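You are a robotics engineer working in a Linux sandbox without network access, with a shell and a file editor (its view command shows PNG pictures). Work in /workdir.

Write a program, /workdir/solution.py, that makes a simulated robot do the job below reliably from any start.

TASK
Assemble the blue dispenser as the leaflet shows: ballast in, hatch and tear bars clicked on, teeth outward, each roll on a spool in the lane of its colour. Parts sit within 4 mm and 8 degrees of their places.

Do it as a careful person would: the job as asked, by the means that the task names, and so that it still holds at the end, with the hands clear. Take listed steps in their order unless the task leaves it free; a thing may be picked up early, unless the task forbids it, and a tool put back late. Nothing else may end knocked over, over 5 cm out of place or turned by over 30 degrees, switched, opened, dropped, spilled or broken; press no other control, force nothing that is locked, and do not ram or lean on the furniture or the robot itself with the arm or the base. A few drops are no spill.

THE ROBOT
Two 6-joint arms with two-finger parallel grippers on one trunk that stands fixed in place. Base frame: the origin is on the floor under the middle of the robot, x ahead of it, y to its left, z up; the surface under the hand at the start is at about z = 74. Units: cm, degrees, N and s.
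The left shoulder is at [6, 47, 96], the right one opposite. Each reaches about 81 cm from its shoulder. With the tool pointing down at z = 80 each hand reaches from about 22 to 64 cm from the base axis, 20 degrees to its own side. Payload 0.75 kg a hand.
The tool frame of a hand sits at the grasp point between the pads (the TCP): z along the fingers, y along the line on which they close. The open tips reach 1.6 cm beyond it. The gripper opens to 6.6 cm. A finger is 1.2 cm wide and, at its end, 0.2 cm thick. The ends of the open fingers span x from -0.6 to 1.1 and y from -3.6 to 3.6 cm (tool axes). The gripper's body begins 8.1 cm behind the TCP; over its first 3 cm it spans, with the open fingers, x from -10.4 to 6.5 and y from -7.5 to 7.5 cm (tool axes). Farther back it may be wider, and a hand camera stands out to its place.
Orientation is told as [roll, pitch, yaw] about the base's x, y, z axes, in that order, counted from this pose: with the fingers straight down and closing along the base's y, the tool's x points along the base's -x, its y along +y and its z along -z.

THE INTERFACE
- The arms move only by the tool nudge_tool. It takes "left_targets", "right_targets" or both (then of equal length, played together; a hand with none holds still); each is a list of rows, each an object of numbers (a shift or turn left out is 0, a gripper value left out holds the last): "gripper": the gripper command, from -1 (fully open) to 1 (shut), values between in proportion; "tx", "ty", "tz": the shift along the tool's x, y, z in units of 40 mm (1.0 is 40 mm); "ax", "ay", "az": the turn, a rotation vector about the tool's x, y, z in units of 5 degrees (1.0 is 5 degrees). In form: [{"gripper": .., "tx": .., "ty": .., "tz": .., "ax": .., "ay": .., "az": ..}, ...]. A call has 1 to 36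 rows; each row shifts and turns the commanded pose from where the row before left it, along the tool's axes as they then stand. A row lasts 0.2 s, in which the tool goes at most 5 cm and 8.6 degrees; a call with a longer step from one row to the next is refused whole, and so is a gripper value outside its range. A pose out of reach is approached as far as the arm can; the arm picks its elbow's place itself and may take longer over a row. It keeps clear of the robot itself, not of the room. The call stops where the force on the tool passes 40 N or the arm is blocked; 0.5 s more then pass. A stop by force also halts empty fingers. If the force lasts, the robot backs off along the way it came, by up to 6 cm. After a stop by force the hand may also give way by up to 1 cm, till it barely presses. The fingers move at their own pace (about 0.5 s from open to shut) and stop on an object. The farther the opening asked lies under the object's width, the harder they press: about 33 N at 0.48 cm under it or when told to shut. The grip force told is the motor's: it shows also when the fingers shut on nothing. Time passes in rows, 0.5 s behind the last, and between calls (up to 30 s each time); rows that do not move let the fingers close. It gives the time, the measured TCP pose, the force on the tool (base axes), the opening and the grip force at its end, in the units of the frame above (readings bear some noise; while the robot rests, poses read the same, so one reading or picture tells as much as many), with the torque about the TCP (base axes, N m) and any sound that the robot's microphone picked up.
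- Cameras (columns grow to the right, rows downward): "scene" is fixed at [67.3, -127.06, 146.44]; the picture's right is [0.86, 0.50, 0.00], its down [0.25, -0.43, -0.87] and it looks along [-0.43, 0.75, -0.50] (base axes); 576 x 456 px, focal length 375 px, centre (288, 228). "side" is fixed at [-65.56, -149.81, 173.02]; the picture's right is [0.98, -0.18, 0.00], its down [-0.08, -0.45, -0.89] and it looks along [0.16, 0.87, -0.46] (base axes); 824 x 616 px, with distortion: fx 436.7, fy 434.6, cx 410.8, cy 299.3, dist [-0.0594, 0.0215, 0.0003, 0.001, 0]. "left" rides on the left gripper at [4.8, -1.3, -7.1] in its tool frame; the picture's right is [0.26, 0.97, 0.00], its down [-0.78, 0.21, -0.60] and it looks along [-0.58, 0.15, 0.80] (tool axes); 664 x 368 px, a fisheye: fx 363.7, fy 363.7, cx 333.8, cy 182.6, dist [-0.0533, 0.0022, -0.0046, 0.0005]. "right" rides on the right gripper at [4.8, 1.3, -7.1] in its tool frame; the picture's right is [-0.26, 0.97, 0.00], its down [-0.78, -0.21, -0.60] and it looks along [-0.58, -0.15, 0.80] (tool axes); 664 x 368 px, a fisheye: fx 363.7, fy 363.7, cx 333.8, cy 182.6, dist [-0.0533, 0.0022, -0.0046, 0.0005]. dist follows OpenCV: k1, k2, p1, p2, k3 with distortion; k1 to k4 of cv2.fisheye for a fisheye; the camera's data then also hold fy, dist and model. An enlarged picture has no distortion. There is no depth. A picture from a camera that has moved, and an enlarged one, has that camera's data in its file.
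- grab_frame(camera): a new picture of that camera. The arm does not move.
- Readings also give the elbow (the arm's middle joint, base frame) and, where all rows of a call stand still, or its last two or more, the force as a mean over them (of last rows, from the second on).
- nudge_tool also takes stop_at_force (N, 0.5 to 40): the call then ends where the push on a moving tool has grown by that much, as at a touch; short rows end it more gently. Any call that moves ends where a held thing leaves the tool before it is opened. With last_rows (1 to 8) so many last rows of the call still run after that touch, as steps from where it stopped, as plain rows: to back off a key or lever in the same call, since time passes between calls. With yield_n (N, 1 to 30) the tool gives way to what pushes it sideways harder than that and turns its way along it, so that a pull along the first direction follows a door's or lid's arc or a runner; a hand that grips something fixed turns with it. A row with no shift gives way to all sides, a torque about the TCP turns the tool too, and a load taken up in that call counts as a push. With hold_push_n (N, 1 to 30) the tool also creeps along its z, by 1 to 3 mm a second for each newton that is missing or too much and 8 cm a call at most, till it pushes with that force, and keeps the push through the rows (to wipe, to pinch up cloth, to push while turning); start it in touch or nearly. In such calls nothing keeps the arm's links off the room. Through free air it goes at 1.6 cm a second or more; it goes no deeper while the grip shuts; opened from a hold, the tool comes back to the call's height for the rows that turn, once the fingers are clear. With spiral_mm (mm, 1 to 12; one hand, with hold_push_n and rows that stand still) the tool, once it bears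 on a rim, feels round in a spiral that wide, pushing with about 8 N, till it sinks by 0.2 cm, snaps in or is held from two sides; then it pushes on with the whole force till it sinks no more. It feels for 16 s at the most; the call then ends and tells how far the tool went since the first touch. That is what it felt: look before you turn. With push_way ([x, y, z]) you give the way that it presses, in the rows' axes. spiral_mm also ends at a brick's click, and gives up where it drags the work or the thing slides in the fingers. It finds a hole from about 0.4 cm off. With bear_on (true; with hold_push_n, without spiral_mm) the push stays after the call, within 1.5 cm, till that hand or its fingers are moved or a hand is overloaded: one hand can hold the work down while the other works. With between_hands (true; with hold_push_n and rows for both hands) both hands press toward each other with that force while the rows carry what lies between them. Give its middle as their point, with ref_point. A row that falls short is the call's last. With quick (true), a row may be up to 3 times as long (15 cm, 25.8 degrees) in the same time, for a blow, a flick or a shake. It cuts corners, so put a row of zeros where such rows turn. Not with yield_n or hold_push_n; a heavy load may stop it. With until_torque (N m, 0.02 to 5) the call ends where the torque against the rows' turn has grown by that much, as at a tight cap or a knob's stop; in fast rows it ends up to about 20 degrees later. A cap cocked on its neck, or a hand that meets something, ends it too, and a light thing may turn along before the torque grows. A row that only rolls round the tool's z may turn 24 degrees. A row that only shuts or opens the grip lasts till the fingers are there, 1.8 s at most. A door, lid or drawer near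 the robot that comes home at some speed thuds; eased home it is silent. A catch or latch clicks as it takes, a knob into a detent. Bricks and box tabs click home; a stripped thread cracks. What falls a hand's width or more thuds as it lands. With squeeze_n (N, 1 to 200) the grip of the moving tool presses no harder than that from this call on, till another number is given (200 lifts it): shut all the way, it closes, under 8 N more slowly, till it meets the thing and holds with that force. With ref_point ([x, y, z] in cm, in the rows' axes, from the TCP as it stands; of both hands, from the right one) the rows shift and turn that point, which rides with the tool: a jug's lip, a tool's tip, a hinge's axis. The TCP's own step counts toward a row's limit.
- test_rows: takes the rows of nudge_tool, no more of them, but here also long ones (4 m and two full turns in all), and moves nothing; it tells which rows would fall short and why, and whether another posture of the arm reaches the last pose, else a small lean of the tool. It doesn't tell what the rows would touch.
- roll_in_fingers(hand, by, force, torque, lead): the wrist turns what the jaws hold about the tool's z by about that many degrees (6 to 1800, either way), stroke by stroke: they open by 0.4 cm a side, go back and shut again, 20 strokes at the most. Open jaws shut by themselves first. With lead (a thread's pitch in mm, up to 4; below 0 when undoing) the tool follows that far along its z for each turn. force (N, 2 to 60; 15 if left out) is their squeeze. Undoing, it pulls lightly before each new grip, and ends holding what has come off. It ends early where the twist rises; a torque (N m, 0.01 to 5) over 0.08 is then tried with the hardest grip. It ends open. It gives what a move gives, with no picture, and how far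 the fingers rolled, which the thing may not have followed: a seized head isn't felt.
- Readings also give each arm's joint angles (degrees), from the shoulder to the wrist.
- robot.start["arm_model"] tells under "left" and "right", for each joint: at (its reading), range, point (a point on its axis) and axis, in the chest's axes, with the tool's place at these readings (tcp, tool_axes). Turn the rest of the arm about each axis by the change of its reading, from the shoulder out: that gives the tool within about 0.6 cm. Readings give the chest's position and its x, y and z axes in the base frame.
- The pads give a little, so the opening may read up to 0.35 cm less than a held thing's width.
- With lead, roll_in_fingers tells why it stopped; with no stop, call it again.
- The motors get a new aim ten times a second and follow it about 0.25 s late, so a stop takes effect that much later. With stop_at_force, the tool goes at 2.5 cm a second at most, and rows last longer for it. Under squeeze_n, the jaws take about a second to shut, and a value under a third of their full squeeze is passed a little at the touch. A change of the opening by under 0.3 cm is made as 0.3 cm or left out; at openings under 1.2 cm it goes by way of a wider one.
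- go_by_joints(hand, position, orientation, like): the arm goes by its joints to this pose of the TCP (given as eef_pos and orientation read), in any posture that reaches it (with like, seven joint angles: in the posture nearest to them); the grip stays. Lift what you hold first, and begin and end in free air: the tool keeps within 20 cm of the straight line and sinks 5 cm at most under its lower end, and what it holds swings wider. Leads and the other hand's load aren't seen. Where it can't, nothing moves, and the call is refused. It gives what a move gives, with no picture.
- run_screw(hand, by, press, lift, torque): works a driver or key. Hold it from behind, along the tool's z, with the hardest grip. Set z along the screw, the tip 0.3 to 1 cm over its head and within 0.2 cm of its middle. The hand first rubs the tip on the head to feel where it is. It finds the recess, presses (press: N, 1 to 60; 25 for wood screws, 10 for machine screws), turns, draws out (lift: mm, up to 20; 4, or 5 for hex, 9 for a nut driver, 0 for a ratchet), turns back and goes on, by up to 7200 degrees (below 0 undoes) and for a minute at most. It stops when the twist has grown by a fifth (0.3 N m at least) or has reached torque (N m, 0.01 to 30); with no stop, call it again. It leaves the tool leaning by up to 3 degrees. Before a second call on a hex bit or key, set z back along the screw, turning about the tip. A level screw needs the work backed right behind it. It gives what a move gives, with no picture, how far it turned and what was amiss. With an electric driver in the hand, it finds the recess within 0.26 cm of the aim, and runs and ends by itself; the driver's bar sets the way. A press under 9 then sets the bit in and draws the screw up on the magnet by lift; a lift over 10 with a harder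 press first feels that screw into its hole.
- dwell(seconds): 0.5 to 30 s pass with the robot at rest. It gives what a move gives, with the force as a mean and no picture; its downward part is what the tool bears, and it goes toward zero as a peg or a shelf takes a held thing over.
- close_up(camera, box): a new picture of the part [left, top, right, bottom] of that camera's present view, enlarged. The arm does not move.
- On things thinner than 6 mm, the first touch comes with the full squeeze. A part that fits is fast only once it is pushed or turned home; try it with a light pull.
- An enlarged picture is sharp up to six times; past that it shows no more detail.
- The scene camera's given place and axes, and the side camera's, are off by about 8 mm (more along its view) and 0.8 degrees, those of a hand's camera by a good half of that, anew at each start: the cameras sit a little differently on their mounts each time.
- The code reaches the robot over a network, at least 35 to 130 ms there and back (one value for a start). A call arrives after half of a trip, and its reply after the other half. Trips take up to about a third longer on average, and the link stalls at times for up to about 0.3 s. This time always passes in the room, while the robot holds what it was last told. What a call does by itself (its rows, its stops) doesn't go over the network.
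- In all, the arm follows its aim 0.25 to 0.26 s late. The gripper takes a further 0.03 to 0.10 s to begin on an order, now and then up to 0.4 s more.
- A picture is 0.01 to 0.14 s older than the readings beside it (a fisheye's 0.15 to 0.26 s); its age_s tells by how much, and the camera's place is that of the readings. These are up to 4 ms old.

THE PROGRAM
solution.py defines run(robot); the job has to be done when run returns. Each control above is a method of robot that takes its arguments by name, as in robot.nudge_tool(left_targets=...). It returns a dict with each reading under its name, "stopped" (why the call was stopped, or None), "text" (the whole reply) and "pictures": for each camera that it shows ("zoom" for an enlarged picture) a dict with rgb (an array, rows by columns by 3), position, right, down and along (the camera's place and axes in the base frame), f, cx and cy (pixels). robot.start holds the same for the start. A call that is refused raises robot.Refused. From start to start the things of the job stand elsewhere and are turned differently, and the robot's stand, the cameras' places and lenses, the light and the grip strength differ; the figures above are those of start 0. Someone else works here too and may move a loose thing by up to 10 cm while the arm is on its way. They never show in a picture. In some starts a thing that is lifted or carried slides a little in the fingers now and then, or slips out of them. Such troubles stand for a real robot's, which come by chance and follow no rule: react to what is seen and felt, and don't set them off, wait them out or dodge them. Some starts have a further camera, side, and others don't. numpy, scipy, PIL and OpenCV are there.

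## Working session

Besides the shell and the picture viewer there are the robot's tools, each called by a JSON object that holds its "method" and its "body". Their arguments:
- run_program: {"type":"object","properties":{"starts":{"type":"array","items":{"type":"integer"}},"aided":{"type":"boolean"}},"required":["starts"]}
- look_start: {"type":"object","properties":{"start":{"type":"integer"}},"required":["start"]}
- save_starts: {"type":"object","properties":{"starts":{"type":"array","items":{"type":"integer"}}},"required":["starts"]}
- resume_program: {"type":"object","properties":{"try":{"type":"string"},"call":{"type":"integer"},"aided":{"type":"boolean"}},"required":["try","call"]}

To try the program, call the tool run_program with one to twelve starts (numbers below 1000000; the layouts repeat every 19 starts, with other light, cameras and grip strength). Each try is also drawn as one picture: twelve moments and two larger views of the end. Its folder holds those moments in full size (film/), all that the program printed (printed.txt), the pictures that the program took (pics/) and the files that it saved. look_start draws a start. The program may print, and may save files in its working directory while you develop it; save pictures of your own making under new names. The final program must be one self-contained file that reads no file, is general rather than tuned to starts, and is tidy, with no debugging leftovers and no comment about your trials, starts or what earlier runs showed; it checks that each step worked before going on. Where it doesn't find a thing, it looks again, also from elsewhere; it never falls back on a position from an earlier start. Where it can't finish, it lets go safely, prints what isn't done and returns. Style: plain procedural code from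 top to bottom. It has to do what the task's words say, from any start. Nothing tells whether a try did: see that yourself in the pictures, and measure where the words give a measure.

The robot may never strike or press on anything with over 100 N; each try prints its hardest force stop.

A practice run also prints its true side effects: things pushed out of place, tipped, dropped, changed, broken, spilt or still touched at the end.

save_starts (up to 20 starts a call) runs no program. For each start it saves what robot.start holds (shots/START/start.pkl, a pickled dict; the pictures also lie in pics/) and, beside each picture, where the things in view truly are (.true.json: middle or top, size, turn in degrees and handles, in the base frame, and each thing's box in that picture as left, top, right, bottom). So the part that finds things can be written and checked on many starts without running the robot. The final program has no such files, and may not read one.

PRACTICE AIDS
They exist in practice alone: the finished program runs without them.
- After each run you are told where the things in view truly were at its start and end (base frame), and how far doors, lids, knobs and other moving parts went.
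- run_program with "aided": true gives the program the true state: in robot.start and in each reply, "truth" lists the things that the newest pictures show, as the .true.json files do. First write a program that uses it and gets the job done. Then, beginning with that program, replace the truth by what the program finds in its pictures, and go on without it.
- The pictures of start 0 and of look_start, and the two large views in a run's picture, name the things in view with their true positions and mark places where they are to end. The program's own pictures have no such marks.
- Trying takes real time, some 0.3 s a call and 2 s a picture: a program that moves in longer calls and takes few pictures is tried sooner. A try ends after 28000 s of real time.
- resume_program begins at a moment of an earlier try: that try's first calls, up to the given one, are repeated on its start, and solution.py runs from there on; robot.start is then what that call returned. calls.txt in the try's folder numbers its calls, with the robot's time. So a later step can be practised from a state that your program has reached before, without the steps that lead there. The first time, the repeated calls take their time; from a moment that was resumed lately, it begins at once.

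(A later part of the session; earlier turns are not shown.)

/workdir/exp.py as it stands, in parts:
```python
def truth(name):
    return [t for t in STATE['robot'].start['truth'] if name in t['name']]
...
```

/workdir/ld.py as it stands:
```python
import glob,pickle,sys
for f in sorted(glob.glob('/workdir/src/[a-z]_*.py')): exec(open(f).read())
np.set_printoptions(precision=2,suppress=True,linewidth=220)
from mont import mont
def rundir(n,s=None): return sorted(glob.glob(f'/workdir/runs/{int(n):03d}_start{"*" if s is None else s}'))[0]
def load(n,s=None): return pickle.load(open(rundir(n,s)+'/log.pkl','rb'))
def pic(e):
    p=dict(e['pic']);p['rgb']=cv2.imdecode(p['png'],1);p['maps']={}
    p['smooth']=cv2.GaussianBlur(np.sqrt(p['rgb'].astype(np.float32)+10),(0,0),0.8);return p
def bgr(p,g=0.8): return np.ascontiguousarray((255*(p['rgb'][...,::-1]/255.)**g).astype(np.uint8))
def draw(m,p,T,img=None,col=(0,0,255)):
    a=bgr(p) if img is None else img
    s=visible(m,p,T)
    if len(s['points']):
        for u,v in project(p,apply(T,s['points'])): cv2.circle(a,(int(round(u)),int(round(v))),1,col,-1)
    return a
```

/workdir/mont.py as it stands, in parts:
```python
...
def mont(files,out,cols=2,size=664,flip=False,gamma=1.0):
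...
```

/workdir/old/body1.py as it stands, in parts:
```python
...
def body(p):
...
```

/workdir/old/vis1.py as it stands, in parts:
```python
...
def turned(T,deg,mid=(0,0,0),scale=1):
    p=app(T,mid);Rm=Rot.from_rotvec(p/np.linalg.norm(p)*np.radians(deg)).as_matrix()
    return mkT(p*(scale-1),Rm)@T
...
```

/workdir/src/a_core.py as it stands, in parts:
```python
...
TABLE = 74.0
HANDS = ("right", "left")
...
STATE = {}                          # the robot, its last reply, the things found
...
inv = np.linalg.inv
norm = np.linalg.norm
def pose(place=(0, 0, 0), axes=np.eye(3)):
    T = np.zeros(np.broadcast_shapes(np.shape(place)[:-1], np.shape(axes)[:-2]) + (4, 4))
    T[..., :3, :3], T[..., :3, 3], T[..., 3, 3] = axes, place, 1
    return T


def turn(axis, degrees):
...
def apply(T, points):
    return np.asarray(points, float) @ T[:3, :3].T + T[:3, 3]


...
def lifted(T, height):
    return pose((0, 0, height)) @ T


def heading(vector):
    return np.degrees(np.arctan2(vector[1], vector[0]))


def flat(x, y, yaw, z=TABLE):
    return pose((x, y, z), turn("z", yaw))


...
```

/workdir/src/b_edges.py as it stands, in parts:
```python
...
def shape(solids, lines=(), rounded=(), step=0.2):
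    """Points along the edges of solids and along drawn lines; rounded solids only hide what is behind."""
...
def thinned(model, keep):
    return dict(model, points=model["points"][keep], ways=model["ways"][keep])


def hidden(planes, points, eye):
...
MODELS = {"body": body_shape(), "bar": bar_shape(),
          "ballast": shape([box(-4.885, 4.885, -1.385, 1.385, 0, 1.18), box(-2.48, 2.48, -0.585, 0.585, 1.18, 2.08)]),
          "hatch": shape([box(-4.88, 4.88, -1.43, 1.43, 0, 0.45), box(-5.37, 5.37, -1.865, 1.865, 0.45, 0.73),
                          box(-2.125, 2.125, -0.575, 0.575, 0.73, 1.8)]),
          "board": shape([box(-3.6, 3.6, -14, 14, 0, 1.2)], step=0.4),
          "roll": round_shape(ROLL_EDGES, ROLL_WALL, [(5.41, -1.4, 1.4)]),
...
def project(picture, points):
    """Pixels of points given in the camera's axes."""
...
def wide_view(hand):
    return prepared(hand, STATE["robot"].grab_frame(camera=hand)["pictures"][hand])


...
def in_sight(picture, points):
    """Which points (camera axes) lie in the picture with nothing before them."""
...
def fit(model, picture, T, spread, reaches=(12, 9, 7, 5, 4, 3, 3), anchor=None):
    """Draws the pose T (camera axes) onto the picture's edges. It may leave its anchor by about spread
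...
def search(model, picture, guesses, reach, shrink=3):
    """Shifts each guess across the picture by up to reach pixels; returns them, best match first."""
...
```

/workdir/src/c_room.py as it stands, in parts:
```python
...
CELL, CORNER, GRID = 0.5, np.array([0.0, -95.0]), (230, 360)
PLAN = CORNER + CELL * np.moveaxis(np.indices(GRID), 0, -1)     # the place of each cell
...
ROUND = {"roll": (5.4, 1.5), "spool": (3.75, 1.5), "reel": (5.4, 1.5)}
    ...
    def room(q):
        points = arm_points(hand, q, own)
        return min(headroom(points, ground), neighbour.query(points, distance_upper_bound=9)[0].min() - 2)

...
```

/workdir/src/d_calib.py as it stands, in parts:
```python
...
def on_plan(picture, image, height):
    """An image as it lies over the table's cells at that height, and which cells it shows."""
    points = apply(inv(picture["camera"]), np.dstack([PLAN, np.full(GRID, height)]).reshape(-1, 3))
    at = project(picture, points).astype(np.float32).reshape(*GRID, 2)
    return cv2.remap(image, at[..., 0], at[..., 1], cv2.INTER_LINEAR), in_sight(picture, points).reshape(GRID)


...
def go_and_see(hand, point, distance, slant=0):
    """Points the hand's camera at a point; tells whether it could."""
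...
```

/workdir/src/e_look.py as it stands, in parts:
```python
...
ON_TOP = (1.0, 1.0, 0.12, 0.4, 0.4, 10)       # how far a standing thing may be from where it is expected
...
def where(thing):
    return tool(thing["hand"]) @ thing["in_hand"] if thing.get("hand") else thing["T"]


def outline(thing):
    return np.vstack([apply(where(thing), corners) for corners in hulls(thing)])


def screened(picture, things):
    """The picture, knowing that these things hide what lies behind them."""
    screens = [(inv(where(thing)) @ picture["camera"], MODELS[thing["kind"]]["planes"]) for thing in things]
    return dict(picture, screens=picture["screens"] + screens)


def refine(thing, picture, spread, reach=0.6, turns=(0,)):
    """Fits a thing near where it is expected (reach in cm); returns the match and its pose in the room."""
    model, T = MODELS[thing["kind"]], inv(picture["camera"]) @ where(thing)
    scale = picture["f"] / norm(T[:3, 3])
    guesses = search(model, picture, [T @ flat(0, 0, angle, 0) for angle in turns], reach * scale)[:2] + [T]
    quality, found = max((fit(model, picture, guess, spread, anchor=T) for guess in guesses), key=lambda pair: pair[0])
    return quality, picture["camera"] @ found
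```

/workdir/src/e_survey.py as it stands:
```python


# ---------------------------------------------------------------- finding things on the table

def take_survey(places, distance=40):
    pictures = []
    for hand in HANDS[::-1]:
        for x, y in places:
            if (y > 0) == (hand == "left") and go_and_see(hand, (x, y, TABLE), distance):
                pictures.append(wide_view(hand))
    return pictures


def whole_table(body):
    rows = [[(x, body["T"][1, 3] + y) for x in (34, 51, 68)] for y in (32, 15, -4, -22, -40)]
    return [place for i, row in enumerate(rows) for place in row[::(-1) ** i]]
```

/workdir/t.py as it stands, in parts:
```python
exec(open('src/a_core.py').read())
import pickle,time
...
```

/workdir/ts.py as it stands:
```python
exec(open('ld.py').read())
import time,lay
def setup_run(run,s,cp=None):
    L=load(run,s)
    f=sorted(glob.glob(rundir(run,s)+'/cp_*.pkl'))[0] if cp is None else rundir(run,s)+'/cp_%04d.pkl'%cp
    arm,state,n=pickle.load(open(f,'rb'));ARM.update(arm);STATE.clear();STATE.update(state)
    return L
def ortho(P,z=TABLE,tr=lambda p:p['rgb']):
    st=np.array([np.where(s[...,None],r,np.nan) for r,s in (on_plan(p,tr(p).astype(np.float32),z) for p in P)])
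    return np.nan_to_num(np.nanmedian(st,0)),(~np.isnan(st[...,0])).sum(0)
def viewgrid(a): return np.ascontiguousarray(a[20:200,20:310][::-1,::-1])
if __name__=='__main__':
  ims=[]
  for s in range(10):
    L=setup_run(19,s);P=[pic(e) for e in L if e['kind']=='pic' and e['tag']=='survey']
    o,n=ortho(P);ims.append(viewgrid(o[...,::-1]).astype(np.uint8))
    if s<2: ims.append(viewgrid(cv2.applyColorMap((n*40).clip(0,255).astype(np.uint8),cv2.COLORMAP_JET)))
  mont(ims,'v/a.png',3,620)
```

View /workdir/v/a.png

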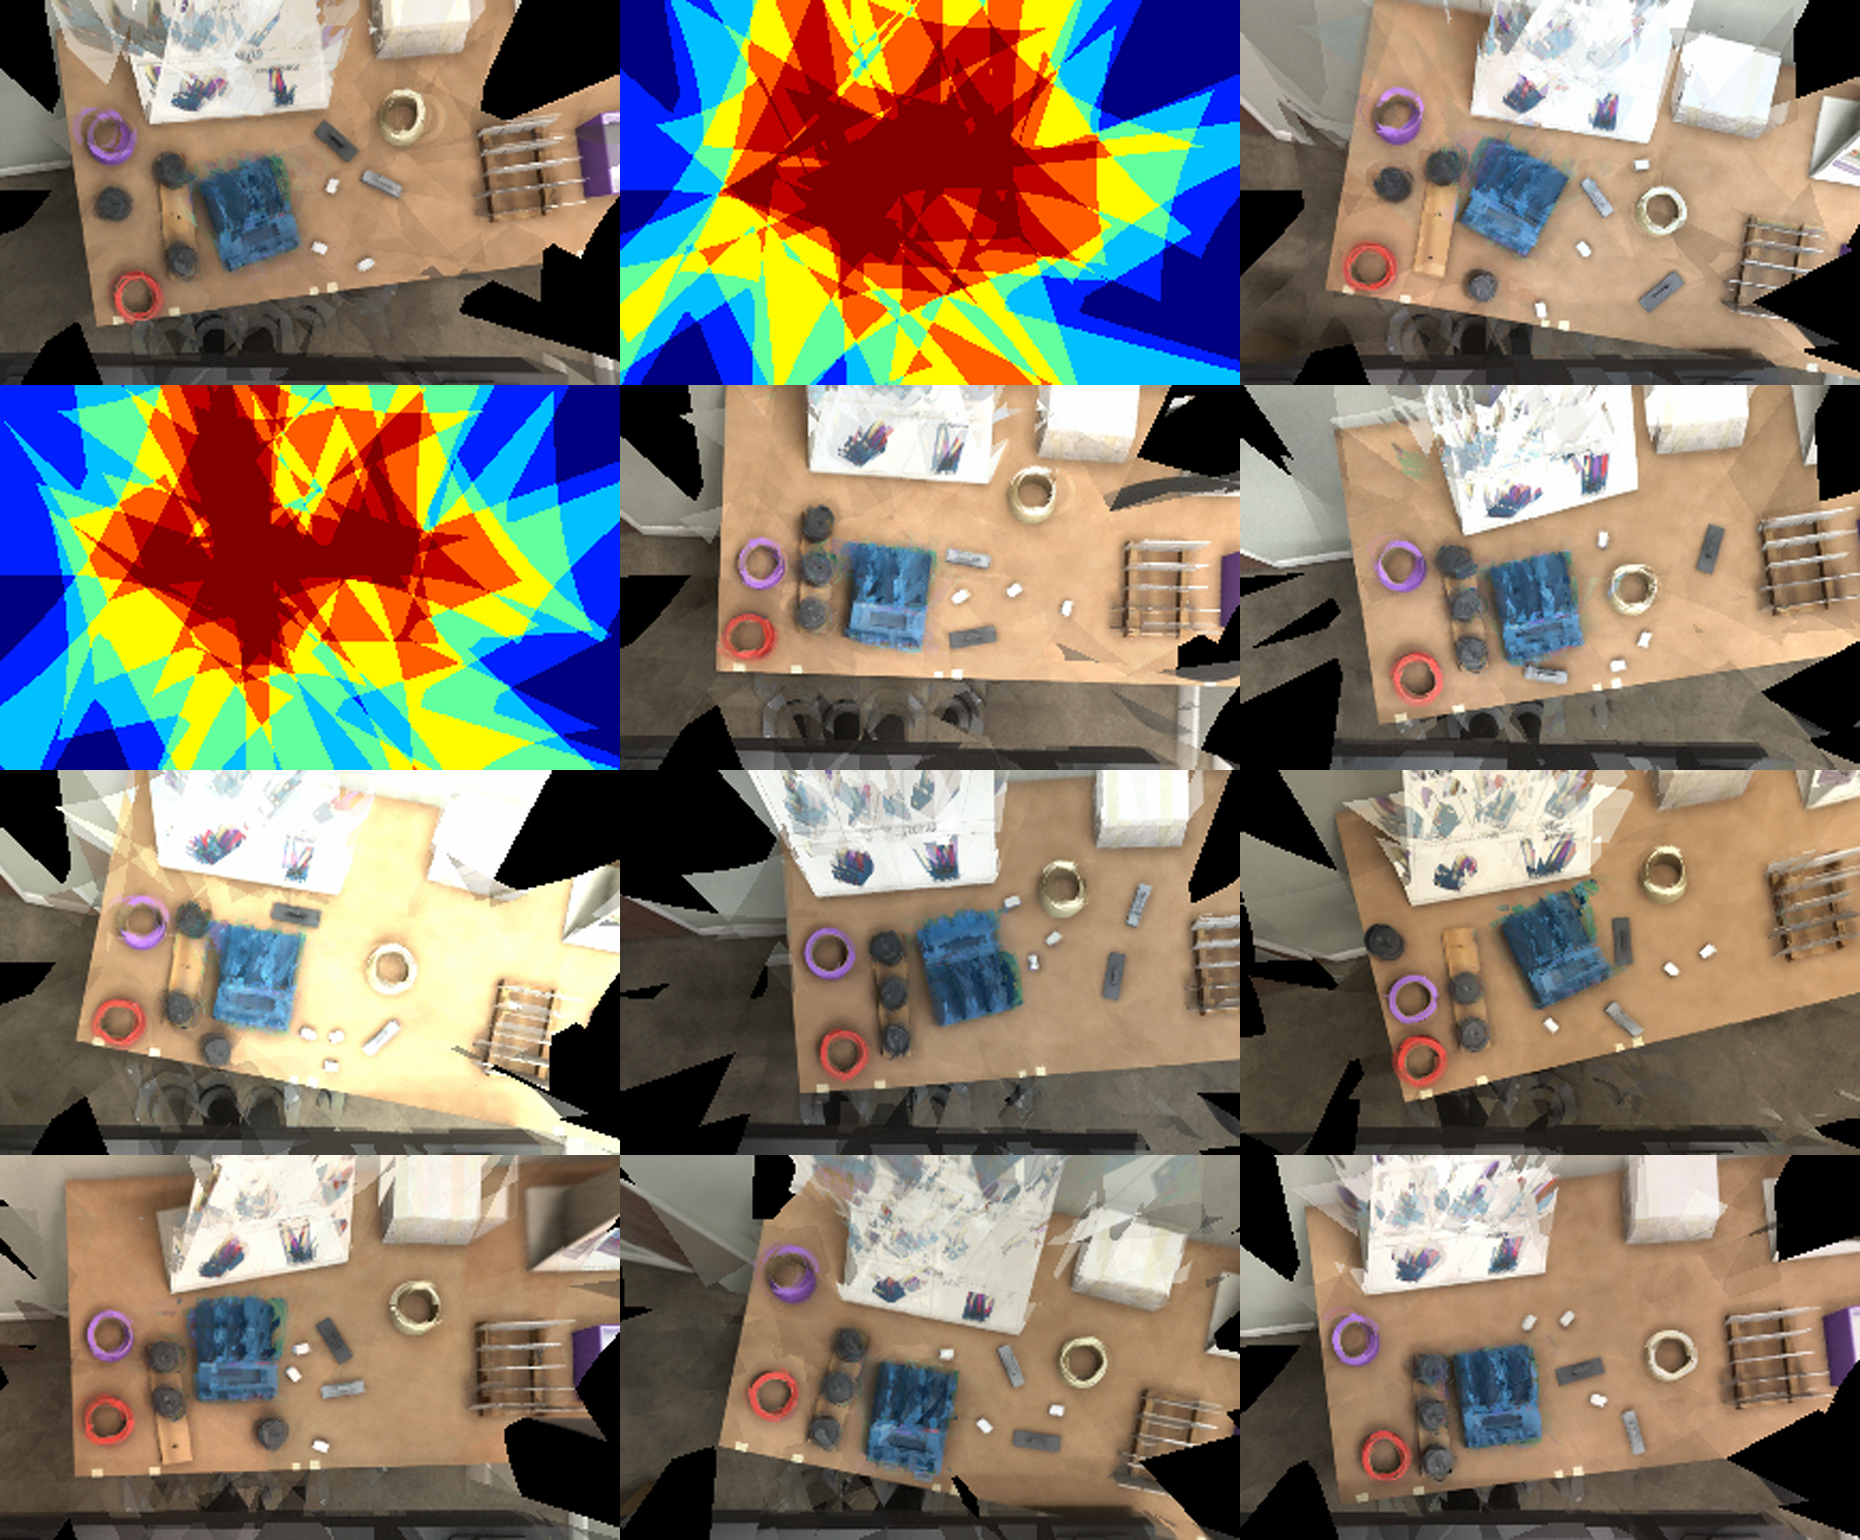

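```bash
cd /workdir && cat > src/f_survey.py <<'EOF'


# ---------------------------------------------------------------- finding things on the table

FINE, LEVELS = 0.2, np.arange(0, 4.6, 0.5)
UPRIGHT = {"board": pose(), "roll": pose((0, 0, 1.5)), "spool": pose((0, 0, 2.2)), "hatch": pose(),
           "ballast": pose(), "bar": pose()}
WANTED = {"board": 1, "roll": 3, "spool": 3, "hatch": 1, "ballast": 1, "bar": 3}


def take_survey(places, distance=40):
    pictures = []
    for hand in HANDS[::-1]:
        for x, y in places:
            if (y > 0) == (hand == "left") and go_and_see(hand, (x, y, TABLE), distance):
                pictures.append(wide_view(hand))
    return pictures


def whole_table(body):
    rows = [[(x, body["T"][1, 3] + y) for x in (34, 51, 68)] for y in (32, 15, -4, -22, -40)]
    return [place for i, row in enumerate(rows) for place in row[::(-1) ** i]]


def edge_volume(pictures, corner, size):
    """Edges that the pictures agree on, at each height over a part of the table; the angle is twice an edge's normal."""
    coarse = corner + FINE * (np.moveaxis(np.indices(size // 5), 0, -1) * 5 + 2)
    edges, views = np.zeros((len(LEVELS), *size), np.complex64), np.zeros((len(LEVELS), *size), np.float32)
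    for picture, (i, level) in itertools.product(pictures, enumerate(LEVELS)):
        points = apply(inv(picture["camera"]), np.c_[coarse.reshape(-1, 2), np.full(coarse[..., 0].size, TABLE + level)])
        shown = ndimage.binary_erosion(in_sight(picture, points).reshape(size // 5)).repeat(5, 0).repeat(5, 1)
        at = cv2.resize(project(picture, points).astype(np.float32).reshape(coarse.shape), None, fx=5, fy=5)
        image = cv2.remap(picture["smooth"], at, None, cv2.INTER_LINEAR)
        slope = np.sum(np.square(cv2.Sobel(image, cv2.CV_32F, 0, 1) + 1j * cv2.Sobel(image, cv2.CV_32F, 1, 0)), axis=2)
        edges[i] += shown * slope / (np.abs(slope) + 12)
        views[i] += shown
    return ndimage.gaussian_filter(edges / np.maximum(views, 2), (0, 0.8, 0.8))


def likely_places(kind, rests, edges, corner, count):
    """The poses at which a kind of thing, resting in one of these ways, best fits the edges."""
    model, size = MODELS[kind], edges.shape[1:]
    step = 360 if kind in ROUND else np.clip(40 / norm(model["points"], axis=1).max(), 3, 15)
    padded = np.pad(edges, ((0, 0), (80, 80), (80, 80)))
    poses, scores = [], []
    for rest in rests:
        seen = thinned(model, ~hidden(model["planes"], model["points"], apply(inv(rest), (0, 0, 60))))
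        seen = thinned(seen, np.random.default_rng(0).permutation(len(seen["points"]))[:120])
        for yaw in np.arange(0, 360 if kind == "bar" else 180, step):
            T = flat(0, 0, yaw, 0) @ rest
            points, ways = apply(T, seen["points"]), seen["ways"] @ T[:3, :3].T
            spots = np.round(points[:, [2, 0, 1]] / (0.5, FINE, FINE) + (0, 80, 80)).astype(int).clip(0, (len(LEVELS) - 1, 160, 160))
            normals = (-np.square(ways[:, 0] - 1j * ways[:, 1])).astype(np.complex64)
            scores.append(sum(padded[i, u:u + size[0], v:v + size[1]] * normal for (i, u, v), normal in zip(spots, normals)).real)
            poses.append(T)
    best, which = np.max(scores, axis=0), np.argmax(scores, axis=0)
    peaks = np.argwhere((best == ndimage.maximum_filter(best, 15)) & (best > 0))
    peaks = peaks[np.argsort(-best[tuple(peaks.T)])[:count]]
    return [(best[tuple(peak)] / 120, flat(*(corner + FINE * peak), 0) @ poses[which[tuple(peak)]]) for peak in peaks]
EOF
git mv -f src/e_survey.py /dev/null 2>/dev/null; rm -f src/e_survey.py; mv src/f_plan.py old/f_plan1.py
cat > ts2.py <<'EOF'
exec(open('ts.py').read().split("if __name__")[0])
KN=(('body', 'body'), ('weight', 'ballast'), ('hatch', 'hatch'), ('tear', 'bar'), ('board', 'board'), ('roll', 'roll'), ('axle', 'spool'))
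def truths(s):
    o=[]
    for t in lay.truth(s%19):
        k=[b for a,b in KN if a in t['name'] and 'bundle' not in t['name']]
        if k: o.append((k[0],np.array(t['centre']),t['yaw'],t['name']))
    return o
if __name__=='__main__':
  for s in map(int,sys.argv[1:]):
    L=setup_run(19,s);P=[pic(e) for e in L if e['kind']=='pic' and e['tag']=='survey'];TR=truths(s)
    t0=time.time();corner=np.array([18,STATE['things'][0]['T'][1,3]-52]);E=edge_volume(P,corner,np.array([330,480]));print('==',s,round(time.time()-t0,1))
    for k in WANTED:
        rests=[UPRIGHT[k]]+([lifted(UPRIGHT[k],.5)] if k=='spool' else [])
        out=[]
        for sc,T in likely_places(k,rests,E,corner,WANTED[k]+3):
            d=min(TR,key=lambda t:norm(t[1][:2]-T[:2,3])+(0 if t[0]==k else 1));ok=norm(d[1][:2]-T[:2,3])<2
            out.append('%.2f%s'%(sc,'*' if ok and d[0]==k else '('+d[0]+')' if ok else '[%d,%d]'%tuple(T[:2,3])))
        print('  ',k,' '.join(out))
    print(round(time.time()-t0,1))
EOF
python3 ts2.py 0 4 6 8
```

```text
== 0 2.5
   board 0.46* 0.38[42,17] 0.37(spool) 0.28[67,13]
   roll 0.75* 0.71* 0.63* 0.44(spool) 0.42(spool) 0.35(spool)
   spool 0.57* 0.52* 0.52* 0.47(roll) 0.46(roll) 0.44(roll)
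   hatch 0.50* 0.44(ballast) 0.27[51,12] 0.27[32,36]
   ballast 0.48* 0.33(hatch) 0.31[31,32] 0.29[63,36]
   bar 0.32* 0.31[30,32] 0.30* 0.30* 0.24[35,26] 0.24(hatch)
7.3
== 4 2.6
   board 0.46* 0.41[46,17] 0.37[61,14] 0.35[48,16]
   roll 0.73* 0.68* 0.64* 0.45(spool) 0.43(spool) 0.35(spool)
   spool 0.61* 0.59* 0.56* 0.46(roll) 0.46(roll) 0.44(roll)
   hatch 0.51* 0.41(ballast) 0.39[41,38] 0.36[69,-10]
   ballast 0.44* 0.34[36,32] 0.32[50,11] 0.32(hatch)
   bar 0.29[36,36] 0.28* 0.25[35,33] 0.25(hatch) 0.24[40,27] 0.24[33,23]
6.9
== 6 2.3
   board 0.46* 0.39[55,7] 0.33[66,5] 0.33[40,5]
   roll 0.76* 0.76* 0.75* 0.47(spool) 0.44(spool) 0.43(spool)
   spool 0.60* 0.59* 0.58* 0.50(roll) 0.50(roll) 0.45(roll)
   hatch 0.51* 0.44(ballast) 0.35[44,24] 0.32[79,-14]
   ballast 0.50* 0.35[43,25] 0.34[72,20] 0.30[69,10]
   bar 0.35[49,22] 0.32* 0.32* 0.32* 0.26[47,15] 0.26(ballast)
7.4
== 8 1.9
   board 0.38[27,-4] 0.38* 0.37[66,-6] 0.37[28,0]
   roll 0.76* 0.75* 0.66* 0.45(spool) 0.42(spool) 0.39(spool)
   spool 0.63* 0.55* 0.55* 0.50(roll) 0.49(roll) 0.42(roll)
   hatch 0.44* 0.43(ballast) 0.34[33,-6] 0.32[24,-8]
   ballast 0.52* 0.32[33,-7] 0.30[30,-6] 0.30[64,0]
   bar 0.35* 0.31* 0.28* 0.27[47,25] 0.27[39,22] 0.25[23,-10]
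6.3
```

```bash
cd /workdir && python3 - <<'EOF'
s=open('src/e_look.py').read()
a=s.index('def refine')
s=s[:a]+'''def refine(thing, picture, spread, reach=0.6, turns=(0,)):
    """Fits a thing near where it is expected (reach in cm); returns the match and its pose in the room."""
    model, T = MODELS[thing["kind"]], inv(picture["camera"]) @ where(thing)
    scale = picture["f"] / norm(T[:3, 3])
    guesses = [inv(picture["camera"]) @ turned(where(thing), angle) for angle in turns]
    guesses = search(model, picture, guesses, reach * scale, 3 if scale > 20 else 1)[:2] + [T]
    reaches = (12, 9, 7, 5, 4, 3, 3) if scale > 20 else (4, 3, 3, 2)
    quality, found = max((fit(model, picture, guess, spread, reaches, T) for guess in guesses), key=lambda pair: pair[0])
    return quality, picture["camera"] @ found
'''
open('src/e_look.py','w').write(s)
s=open('src/a_core.py').read()
s=s.replace('''def heading(''','''def turned(T, degrees):
    """The pose turned about the upright line through its own origin."""
    return pose(T[:3, 3], turn("z", degrees) @ T[:3, :3])


def heading(''')
open('src/a_core.py','w').write(s)
EOF
cat >> src/f_survey.py <<'EOF'


def measure(thing, pictures):
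    """Fits a thing in the pictures that show it best; returns how well it matches, and corrects its pose."""
    corners, middle = outline(thing), thing["T"][:3, 3]
    views = sorted(pictures, key=lambda picture: norm(picture["camera"][:3, 3] - middle)
                   - 100 * in_sight(picture, apply(inv(picture["camera"]), corners)).mean())
    fits = [refine(thing, picture, ON_TOP, 0.5) for picture in views[:3]
            if in_sight(picture, apply(inv(picture["camera"]), corners)).mean() > 0.6]
    if not fits:
        return 0.0
    thing["T"] = max(fits, key=lambda pair: pair[0])[1]
    return np.mean([quality for quality, _ in fits])


def blot_out(edges, corner, thing):
    """Clears the edges that a known thing accounts for."""
    spots = np.round((outline(thing)[:, :2] - corner) / FINE).astype(np.int32)[:, ::-1]
    mask = cv2.fillConvexPoly(np.zeros(edges.shape[1:], np.uint8), cv2.convexHull(spots), 1)
    edges[:, cv2.dilate(mask, np.ones((5, 5))) > 0] = 0
EOF
cat > ts3.py <<'EOF'
exec(open('ts2.py').read().split("if __name__")[0]+open('ts2.py').read().split("if __name__")[1].split('\n',1)[1].split('if __name__')[0])
EOF
python3 - <<'EOF'
s=open('/workdir/ts2.py').read()
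head=s[:s.rindex("if __name__")]
open('/workdir/th.py','w').write(head)
open('/workdir/ts3.py','w').write('''exec(open('th.py').read())
for s in map(int,sys.argv[1:]):
    L=setup_run(19,s);P=[pic(e) for e in L if e['kind']=='pic' and e['tag']=='survey'];TR=truths(s);body=STATE['things'][0]
    t0=time.time();corner=np.array([18,body['T'][1,3]-52]);E=edge_volume(P,corner,np.array([330,480]));print('==',s,round(time.time()-t0,1))
    blot_out(E,corner,body);P=[screened(p,[body]) for p in P]
    for k in ('roll','spool','board','hatch','ballast','bar'):
        rests=[UPRIGHT[k]]+([lifted(UPRIGHT[k],.5)] if k=='spool' else [])
        out=[];C=[]
        for sc,T in likely_places(k,rests,E,corner,WANTED[k]+3):
            t=dict(kind=k,T=T);q=measure(t,P);T=t['T'];C.append((q+sc,len(C),t))
            d=min(TR,key=lambda t:norm(t[1][:2]-T[:2,3])+(0 if t[0]==k else 1));ok=norm(d[1][:2]-T[:2,3])<2
            tag='*' if ok and d[0]==k else '('+d[0]+')' if ok else '[%d,%d]'%tuple(T[:2,3])
            if tag=='*': tag+='%.1f'%(T[2,3]-d[1][2]) if k in ROUND else '%d'%round((heading(T[:3,0])-d[2]+90)%(360 if k=='bar' else 180)-90)
            out.append('%.2f/%.2f%s'%(sc,q,tag))
        print('  ',k,' '.join(out))
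        for _,_,t in sorted(C,reverse=True)[:WANTED[k]]:
            blot_out(E,corner,t)
            if k=='spool': P=[screened(p,[t]) for p in P]
    print(round(time.time()-t0,1))
''')
EOF
python3 ts3.py 0 1 2 3 4 > o1.txt & python3 ts3.py 5 6 7 8 9 > o2.txt; wait; cat o1.txt o2.txt
```

```text
== 0 3.6
   roll 0.75/0.81*-0.0 0.71/0.63*0.0 0.63/0.72*-0.0 0.44/0.25(spool) 0.42/0.24(spool) 0.35/0.21(spool)
   spool 0.57/0.60*-0.5 0.52/0.58*-0.0 0.52/0.58*-0.0 0.17/0.21[75,12] 0.16/0.12[74,-12] 0.16/0.18[63,33]
   board 0.35/0.74*-1 0.31/0.29[40,17] 0.31/0.66[43,17] 0.30/0.68(spool)
   hatch 0.50/0.75*-1 0.44/0.48(ballast) 0.27/0.24[31,36] 0.25/0.28[29,35]
   ballast 0.48/0.80*-1 0.25/0.26[66,41] 0.25/0.29[72,-8] 0.25/0.26[72,16]
   bar 0.32/0.62*178 0.30/0.56*180 0.30/0.59*181 0.21/0.32[58,42] 0.21/0.48[31,-12] 0.19/0.58[73,-6]
23.8
== 1 3.1
   roll 0.80/0.65*0.0 0.73/0.80*-0.0 0.70/0.72*0.0 0.46/0.19(spool) 0.46/0.23(spool) 0.38/0.22(spool)
   spool 0.58/0.54*-0.0 0.57/0.53*-0.0 0.57/0.57*-0.0 0.20/0.25[75,-6] 0.16/0.20[71,-25] 0.16/0.14[68,-31]
   board 0.53/0.58[42,14] 0.50/0.86*1 0.38/0.00[30,5] 0.37/0.43[30,8]
   hatch 0.48/0.71*0 0.42/0.48(ballast) 0.31/0.40[72,-26] 0.27/0.30[37,36]
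   ballast 0.48/0.86*0 0.27/0.19[27,3] 0.25/0.18[65,-30] 0.25/0.24[66,-27]
   bar 0.33/0.67*181 0.31/0.65*2 0.27/0.35[32,33] 0.27/0.71*1 0.23/0.44[24,-11] 0.22/0.37[31,31]
26.3
== 2 3.0
   roll 0.75/0.74*-0.0 0.73/0.69*-0.0 0.66/0.81*0.0 0.45/0.28(spool) 0.41/0.22(spool) 0.39/0.26(spool)
   spool 0.60/0.59*-0.5 0.58/0.61*-0.0 0.57/0.65*-0.0 0.18/0.10[77,-21] 0.16/0.11[34,-19] 0.15/0.32[82,2]
   board 0.38/0.50[81,1] 0.36/0.46[80,-12] 0.36/0.48[80,-4] 0.34/0.51[35,-6]
   hatch 0.56/0.66*-1 0.42/0.36(ballast) 0.28/0.29[58,34] 0.25/0.40[29,-18]
   ballast 0.46/0.82*-1 0.31/0.40[34,29] 0.31/0.23[57,34] 0.31/0.20[60,34]
   bar 0.31/0.42*-2 0.30/0.46[33,32] 0.29/0.59*179 0.28/0.53*179 0.27/0.40[33,18] 0.26/0.41[32,-14]
26.1
== 3 3.6
   roll 0.75/0.65*0.0 0.74/0.86*-0.0 0.70/0.69*0.0 0.43/0.29(spool) 0.38/0.27(spool) 0.35/0.19(spool)
   spool 0.61/0.64*-0.0 0.57/0.57*-0.0 0.56/0.59*-0.0 0.18/0.26[71,-3] 0.18/0.16(bar) 0.16/0.13[75,-28]
   board 0.40/0.32[64,-7] 0.39/0.25[65,-11] 0.37/0.28[66,-17] 0.37/0.27[67,-20]
   hatch 0.51/0.71*-1 0.43/0.39(ballast) 0.30/0.30[24,15] 0.29/0.30[79,-22]
   ballast 0.55/0.94*-1 0.32/0.26[41,1] 0.30/0.33[78,-22] 0.29/0.36[78,-20]
   bar 0.33/0.62*0 0.31/0.63*179 0.26/0.64*179 0.25/0.44[29,-24] 0.23/0.33*2 0.23/0.31[24,8]
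26.9
== 4 2.7
   roll 0.73/0.83*-0.0 0.68/0.69*0.0 0.64/0.43*0.0 0.45/0.25(spool) 0.43/0.22(spool) 0.35/0.19(spool)
   spool 0.61/0.57*-0.0 0.59/0.54*0.0 0.56/0.60*-0.0 0.17/0.21[79,8] 0.16/0.12[23,-2] 0.15/0.09[71,-14]
   board 0.36/0.85*0 0.34/0.48[77,7] 0.33/0.48[37,27] 0.31/0.37[70,9]
   hatch 0.51/0.79*0 0.41/0.42(ballast) 0.37/0.36[41,39] 0.36/0.29[69,-10]
   ballast 0.44/0.73*0 0.30/0.20[44,38] 0.30/0.19[42,38] 0.25/0.23[69,-11]
   bar 0.29/0.40[35,36] 0.28/0.54*2 0.24/0.31[33,23] 0.23/0.42*177 0.21/0.48*178 0.21/0.39[36,39]
21.4
== 5 3.8
   roll 0.73/0.82*-0.0 0.69/0.60*0.0 0.58/0.76*-0.0 0.41/0.23(spool) 0.41/0.28(spool) 0.40/0.29(spool)
   spool 0.55/0.59*-0.5 0.55/0.54*-0.0 0.53/0.65*-0.0 0.17/0.17[73,-10] 0.17/0.17[74,-23] 0.17/0.16[35,10]
   board 0.33/0.39[38,14] 0.32/0.44[67,-14] 0.31/0.31[67,-8] 0.30/0.40[29,3]
   hatch 0.49/0.66*0 0.43/0.42(ballast) 0.29/0.32[29,16] 0.28/0.36[78,-16]
   ballast 0.55/0.76*0 0.31/0.29[70,4] 0.30/0.28[78,-17] 0.26/0.25[26,8]
   bar 0.30/0.68*-1 0.27/0.44[25,12] 0.25/0.37[79,-15] 0.25/0.77*-2 0.24/0.22[35,13] 0.22/0.36[78,-17]
26.6
== 6 2.9
   roll 0.76/0.61*0.0 0.76/0.81*-0.0 0.75/0.69*0.0 0.47/0.27(spool) 0.44/0.20(spool) 0.43/0.31(spool)
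   spool 0.60/0.58*0.0 0.59/0.59*-0.0 0.58/0.57*-0.0 0.20/0.17[75,-17] 0.19/0.26[73,7] 0.16/0.16[73,-4]
   board 0.34/0.37[66,5] 0.34/0.64*0 0.32/0.29[29,7] 0.32/0.00[23,0]
   hatch 0.51/0.67*1 0.44/0.49(ballast) 0.32/0.52[79,-14] 0.29/0.27[72,20]
   ballast 0.50/0.88*0 0.34/0.30[72,20] 0.30/0.22[69,10] 0.29/0.32[79,-14]
   bar 0.32/0.86*0 0.32/0.80*180 0.32/0.63*179 0.25/0.28[44,25] 0.24/0.48[24,15] 0.24/0.49[27,3]
25.6
== 7 3.0
   roll 0.76/0.65*0.0 0.74/0.70*-0.0 0.73/0.66*-0.0 0.45/0.22(spool) 0.43/0.23(spool) 0.40/0.27(spool)
   spool 0.60/0.50*-0.0 0.59/0.50*-0.0 0.55/0.56*-0.0 0.23/0.18[73,8] 0.19/0.16[75,-16] 0.15/0.14[73,-4]
   board 0.36/0.78*0 0.33/0.72[39,19] 0.32/0.52[66,-2] 0.32/0.45[67,-4]
   hatch 0.51/0.73*0 0.41/0.40(ballast) 0.27/0.23[70,-9] 0.27/0.30[28,-20]
   ballast 0.55/0.66*0 0.36/0.21[56,41] 0.32/0.27[37,41] 0.29/0.23[68,11]
   bar 0.35/0.68*180 0.34/0.66*0 0.33/0.56*180 0.25/0.31[25,23] 0.24/0.39[25,37] 0.22/0.25[37,41]
24.7
== 8 3.4
   roll 0.76/0.83*-0.0 0.75/0.62*0.0 0.66/0.71*0.0 0.45/0.25(spool) 0.42/0.30(spool) 0.39/0.20(spool)
   spool 0.63/0.57*-0.5 0.55/0.54*-0.5 0.55/0.59*-0.0 0.19/0.17[62,-22] 0.19/0.15[60,-29] 0.17/0.16[62,-16]
   board 0.37/0.40[66,-6] 0.37/0.28[63,-20] 0.36/0.30[64,-13] 0.33/0.36[63,-17]
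   hatch 0.44/0.69*0 0.43/0.44(ballast) 0.32/0.36[24,-8] 0.32/0.28[24,-10]
   ballast 0.52/0.83*0 0.28/0.29[24,-8] 0.28/0.27[57,-24] 0.28/0.26[26,2]
   bar 0.35/0.59*-1 0.31/0.65*181 0.28/0.63*181 0.25/0.26[23,-10] 0.25/0.37[64,-24] 0.24/0.38[28,18]
28.3
== 9 3.2
   roll 0.79/0.81*0.0 0.79/0.63*0.0 0.66/0.68*0.0 0.44/0.26(spool) 0.41/0.26(spool) 0.36/0.27(spool)
   spool 0.59/0.60*-0.0 0.59/0.66*-0.0 0.53/0.61*-0.0 0.22/0.16[72,-6] 0.21/0.24[72,17] 0.17/0.21[75,0]
   board 0.32/0.22[65,2] 0.32/0.23[65,5] 0.32/0.26[64,12] 0.28/0.00[19,-3]
   hatch 0.52/0.63*0 0.42/0.37(ballast) 0.31/0.31[76,-2] 0.30/0.27[76,0]
   ballast 0.55/0.79*1 0.35/0.30[77,31] 0.29/0.17[56,39] 0.28/0.35[76,-2]
   bar 0.33/0.66*0 0.31/0.34[77,30] 0.31/0.73*0 0.30/0.71*179 0.29/0.26[57,40] 0.26/0.37[76,-1]
20.6
```

```bash
cd /workdir && cat >> src/f_survey.py <<'EOF'


def disc(radius):
    size = 2 * int(round(radius / CELL)) + 1
    return cv2.getStructuringElement(cv2.MORPH_ELLIPSE, (size, size))


def bare_table(pictures, body):
    """The cells in which the pictures show the table's own warm colour."""
    round_body = np.abs(norm(PLAN - body["T"][:2, 3], axis=2) - 21) < 7
    votes, views = np.zeros(GRID), np.zeros(GRID)
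    for hand in HANDS:
        plans = [on_plan(picture, np.log(picture["rgb"] + np.float32(8)), TABLE) for picture in pictures if picture["hand"] == hand]
        if not plans:
            continue
        sample = np.vstack([colours[shown & round_body] for colours, shown in plans])
        usual = np.median(sample[sample[:, 0] - sample[:, 2] > 0.05], axis=0)
        for colours, shown in plans:
            red, green, blue = np.moveaxis(colours, 2, 0)
            least = np.where((usual[0] > np.log(235)) & (red > np.log(260)), 0.03, 0.6 * (usual[0] - usual[2]))
            votes += shown * ((red - blue > least) & (np.abs(2 * green - red - blue) < 0.35) & (red > usual[0] - 0.55))
            views += shown
    return votes > 0.3 * views
EOF
cat > ts4.py <<'EOF'
exec(open('th.py').read())
ims=[]
for s in range(10):
    L=setup_run(19,s);P=[pic(e) for e in L if e['kind']=='pic' and e['tag']=='survey'];body=STATE['things'][0]
    o,n=ortho(P);b=bare_table(P,body);o[b]=o[b]*.5+(0,100,0)
    ims.append(viewgrid(o[...,::-1]).astype(np.uint8))
mont(ims,'v/a.png',4,480)
EOF
python3 ts4.py 2>/dev/null
```

```text
(no output)
```

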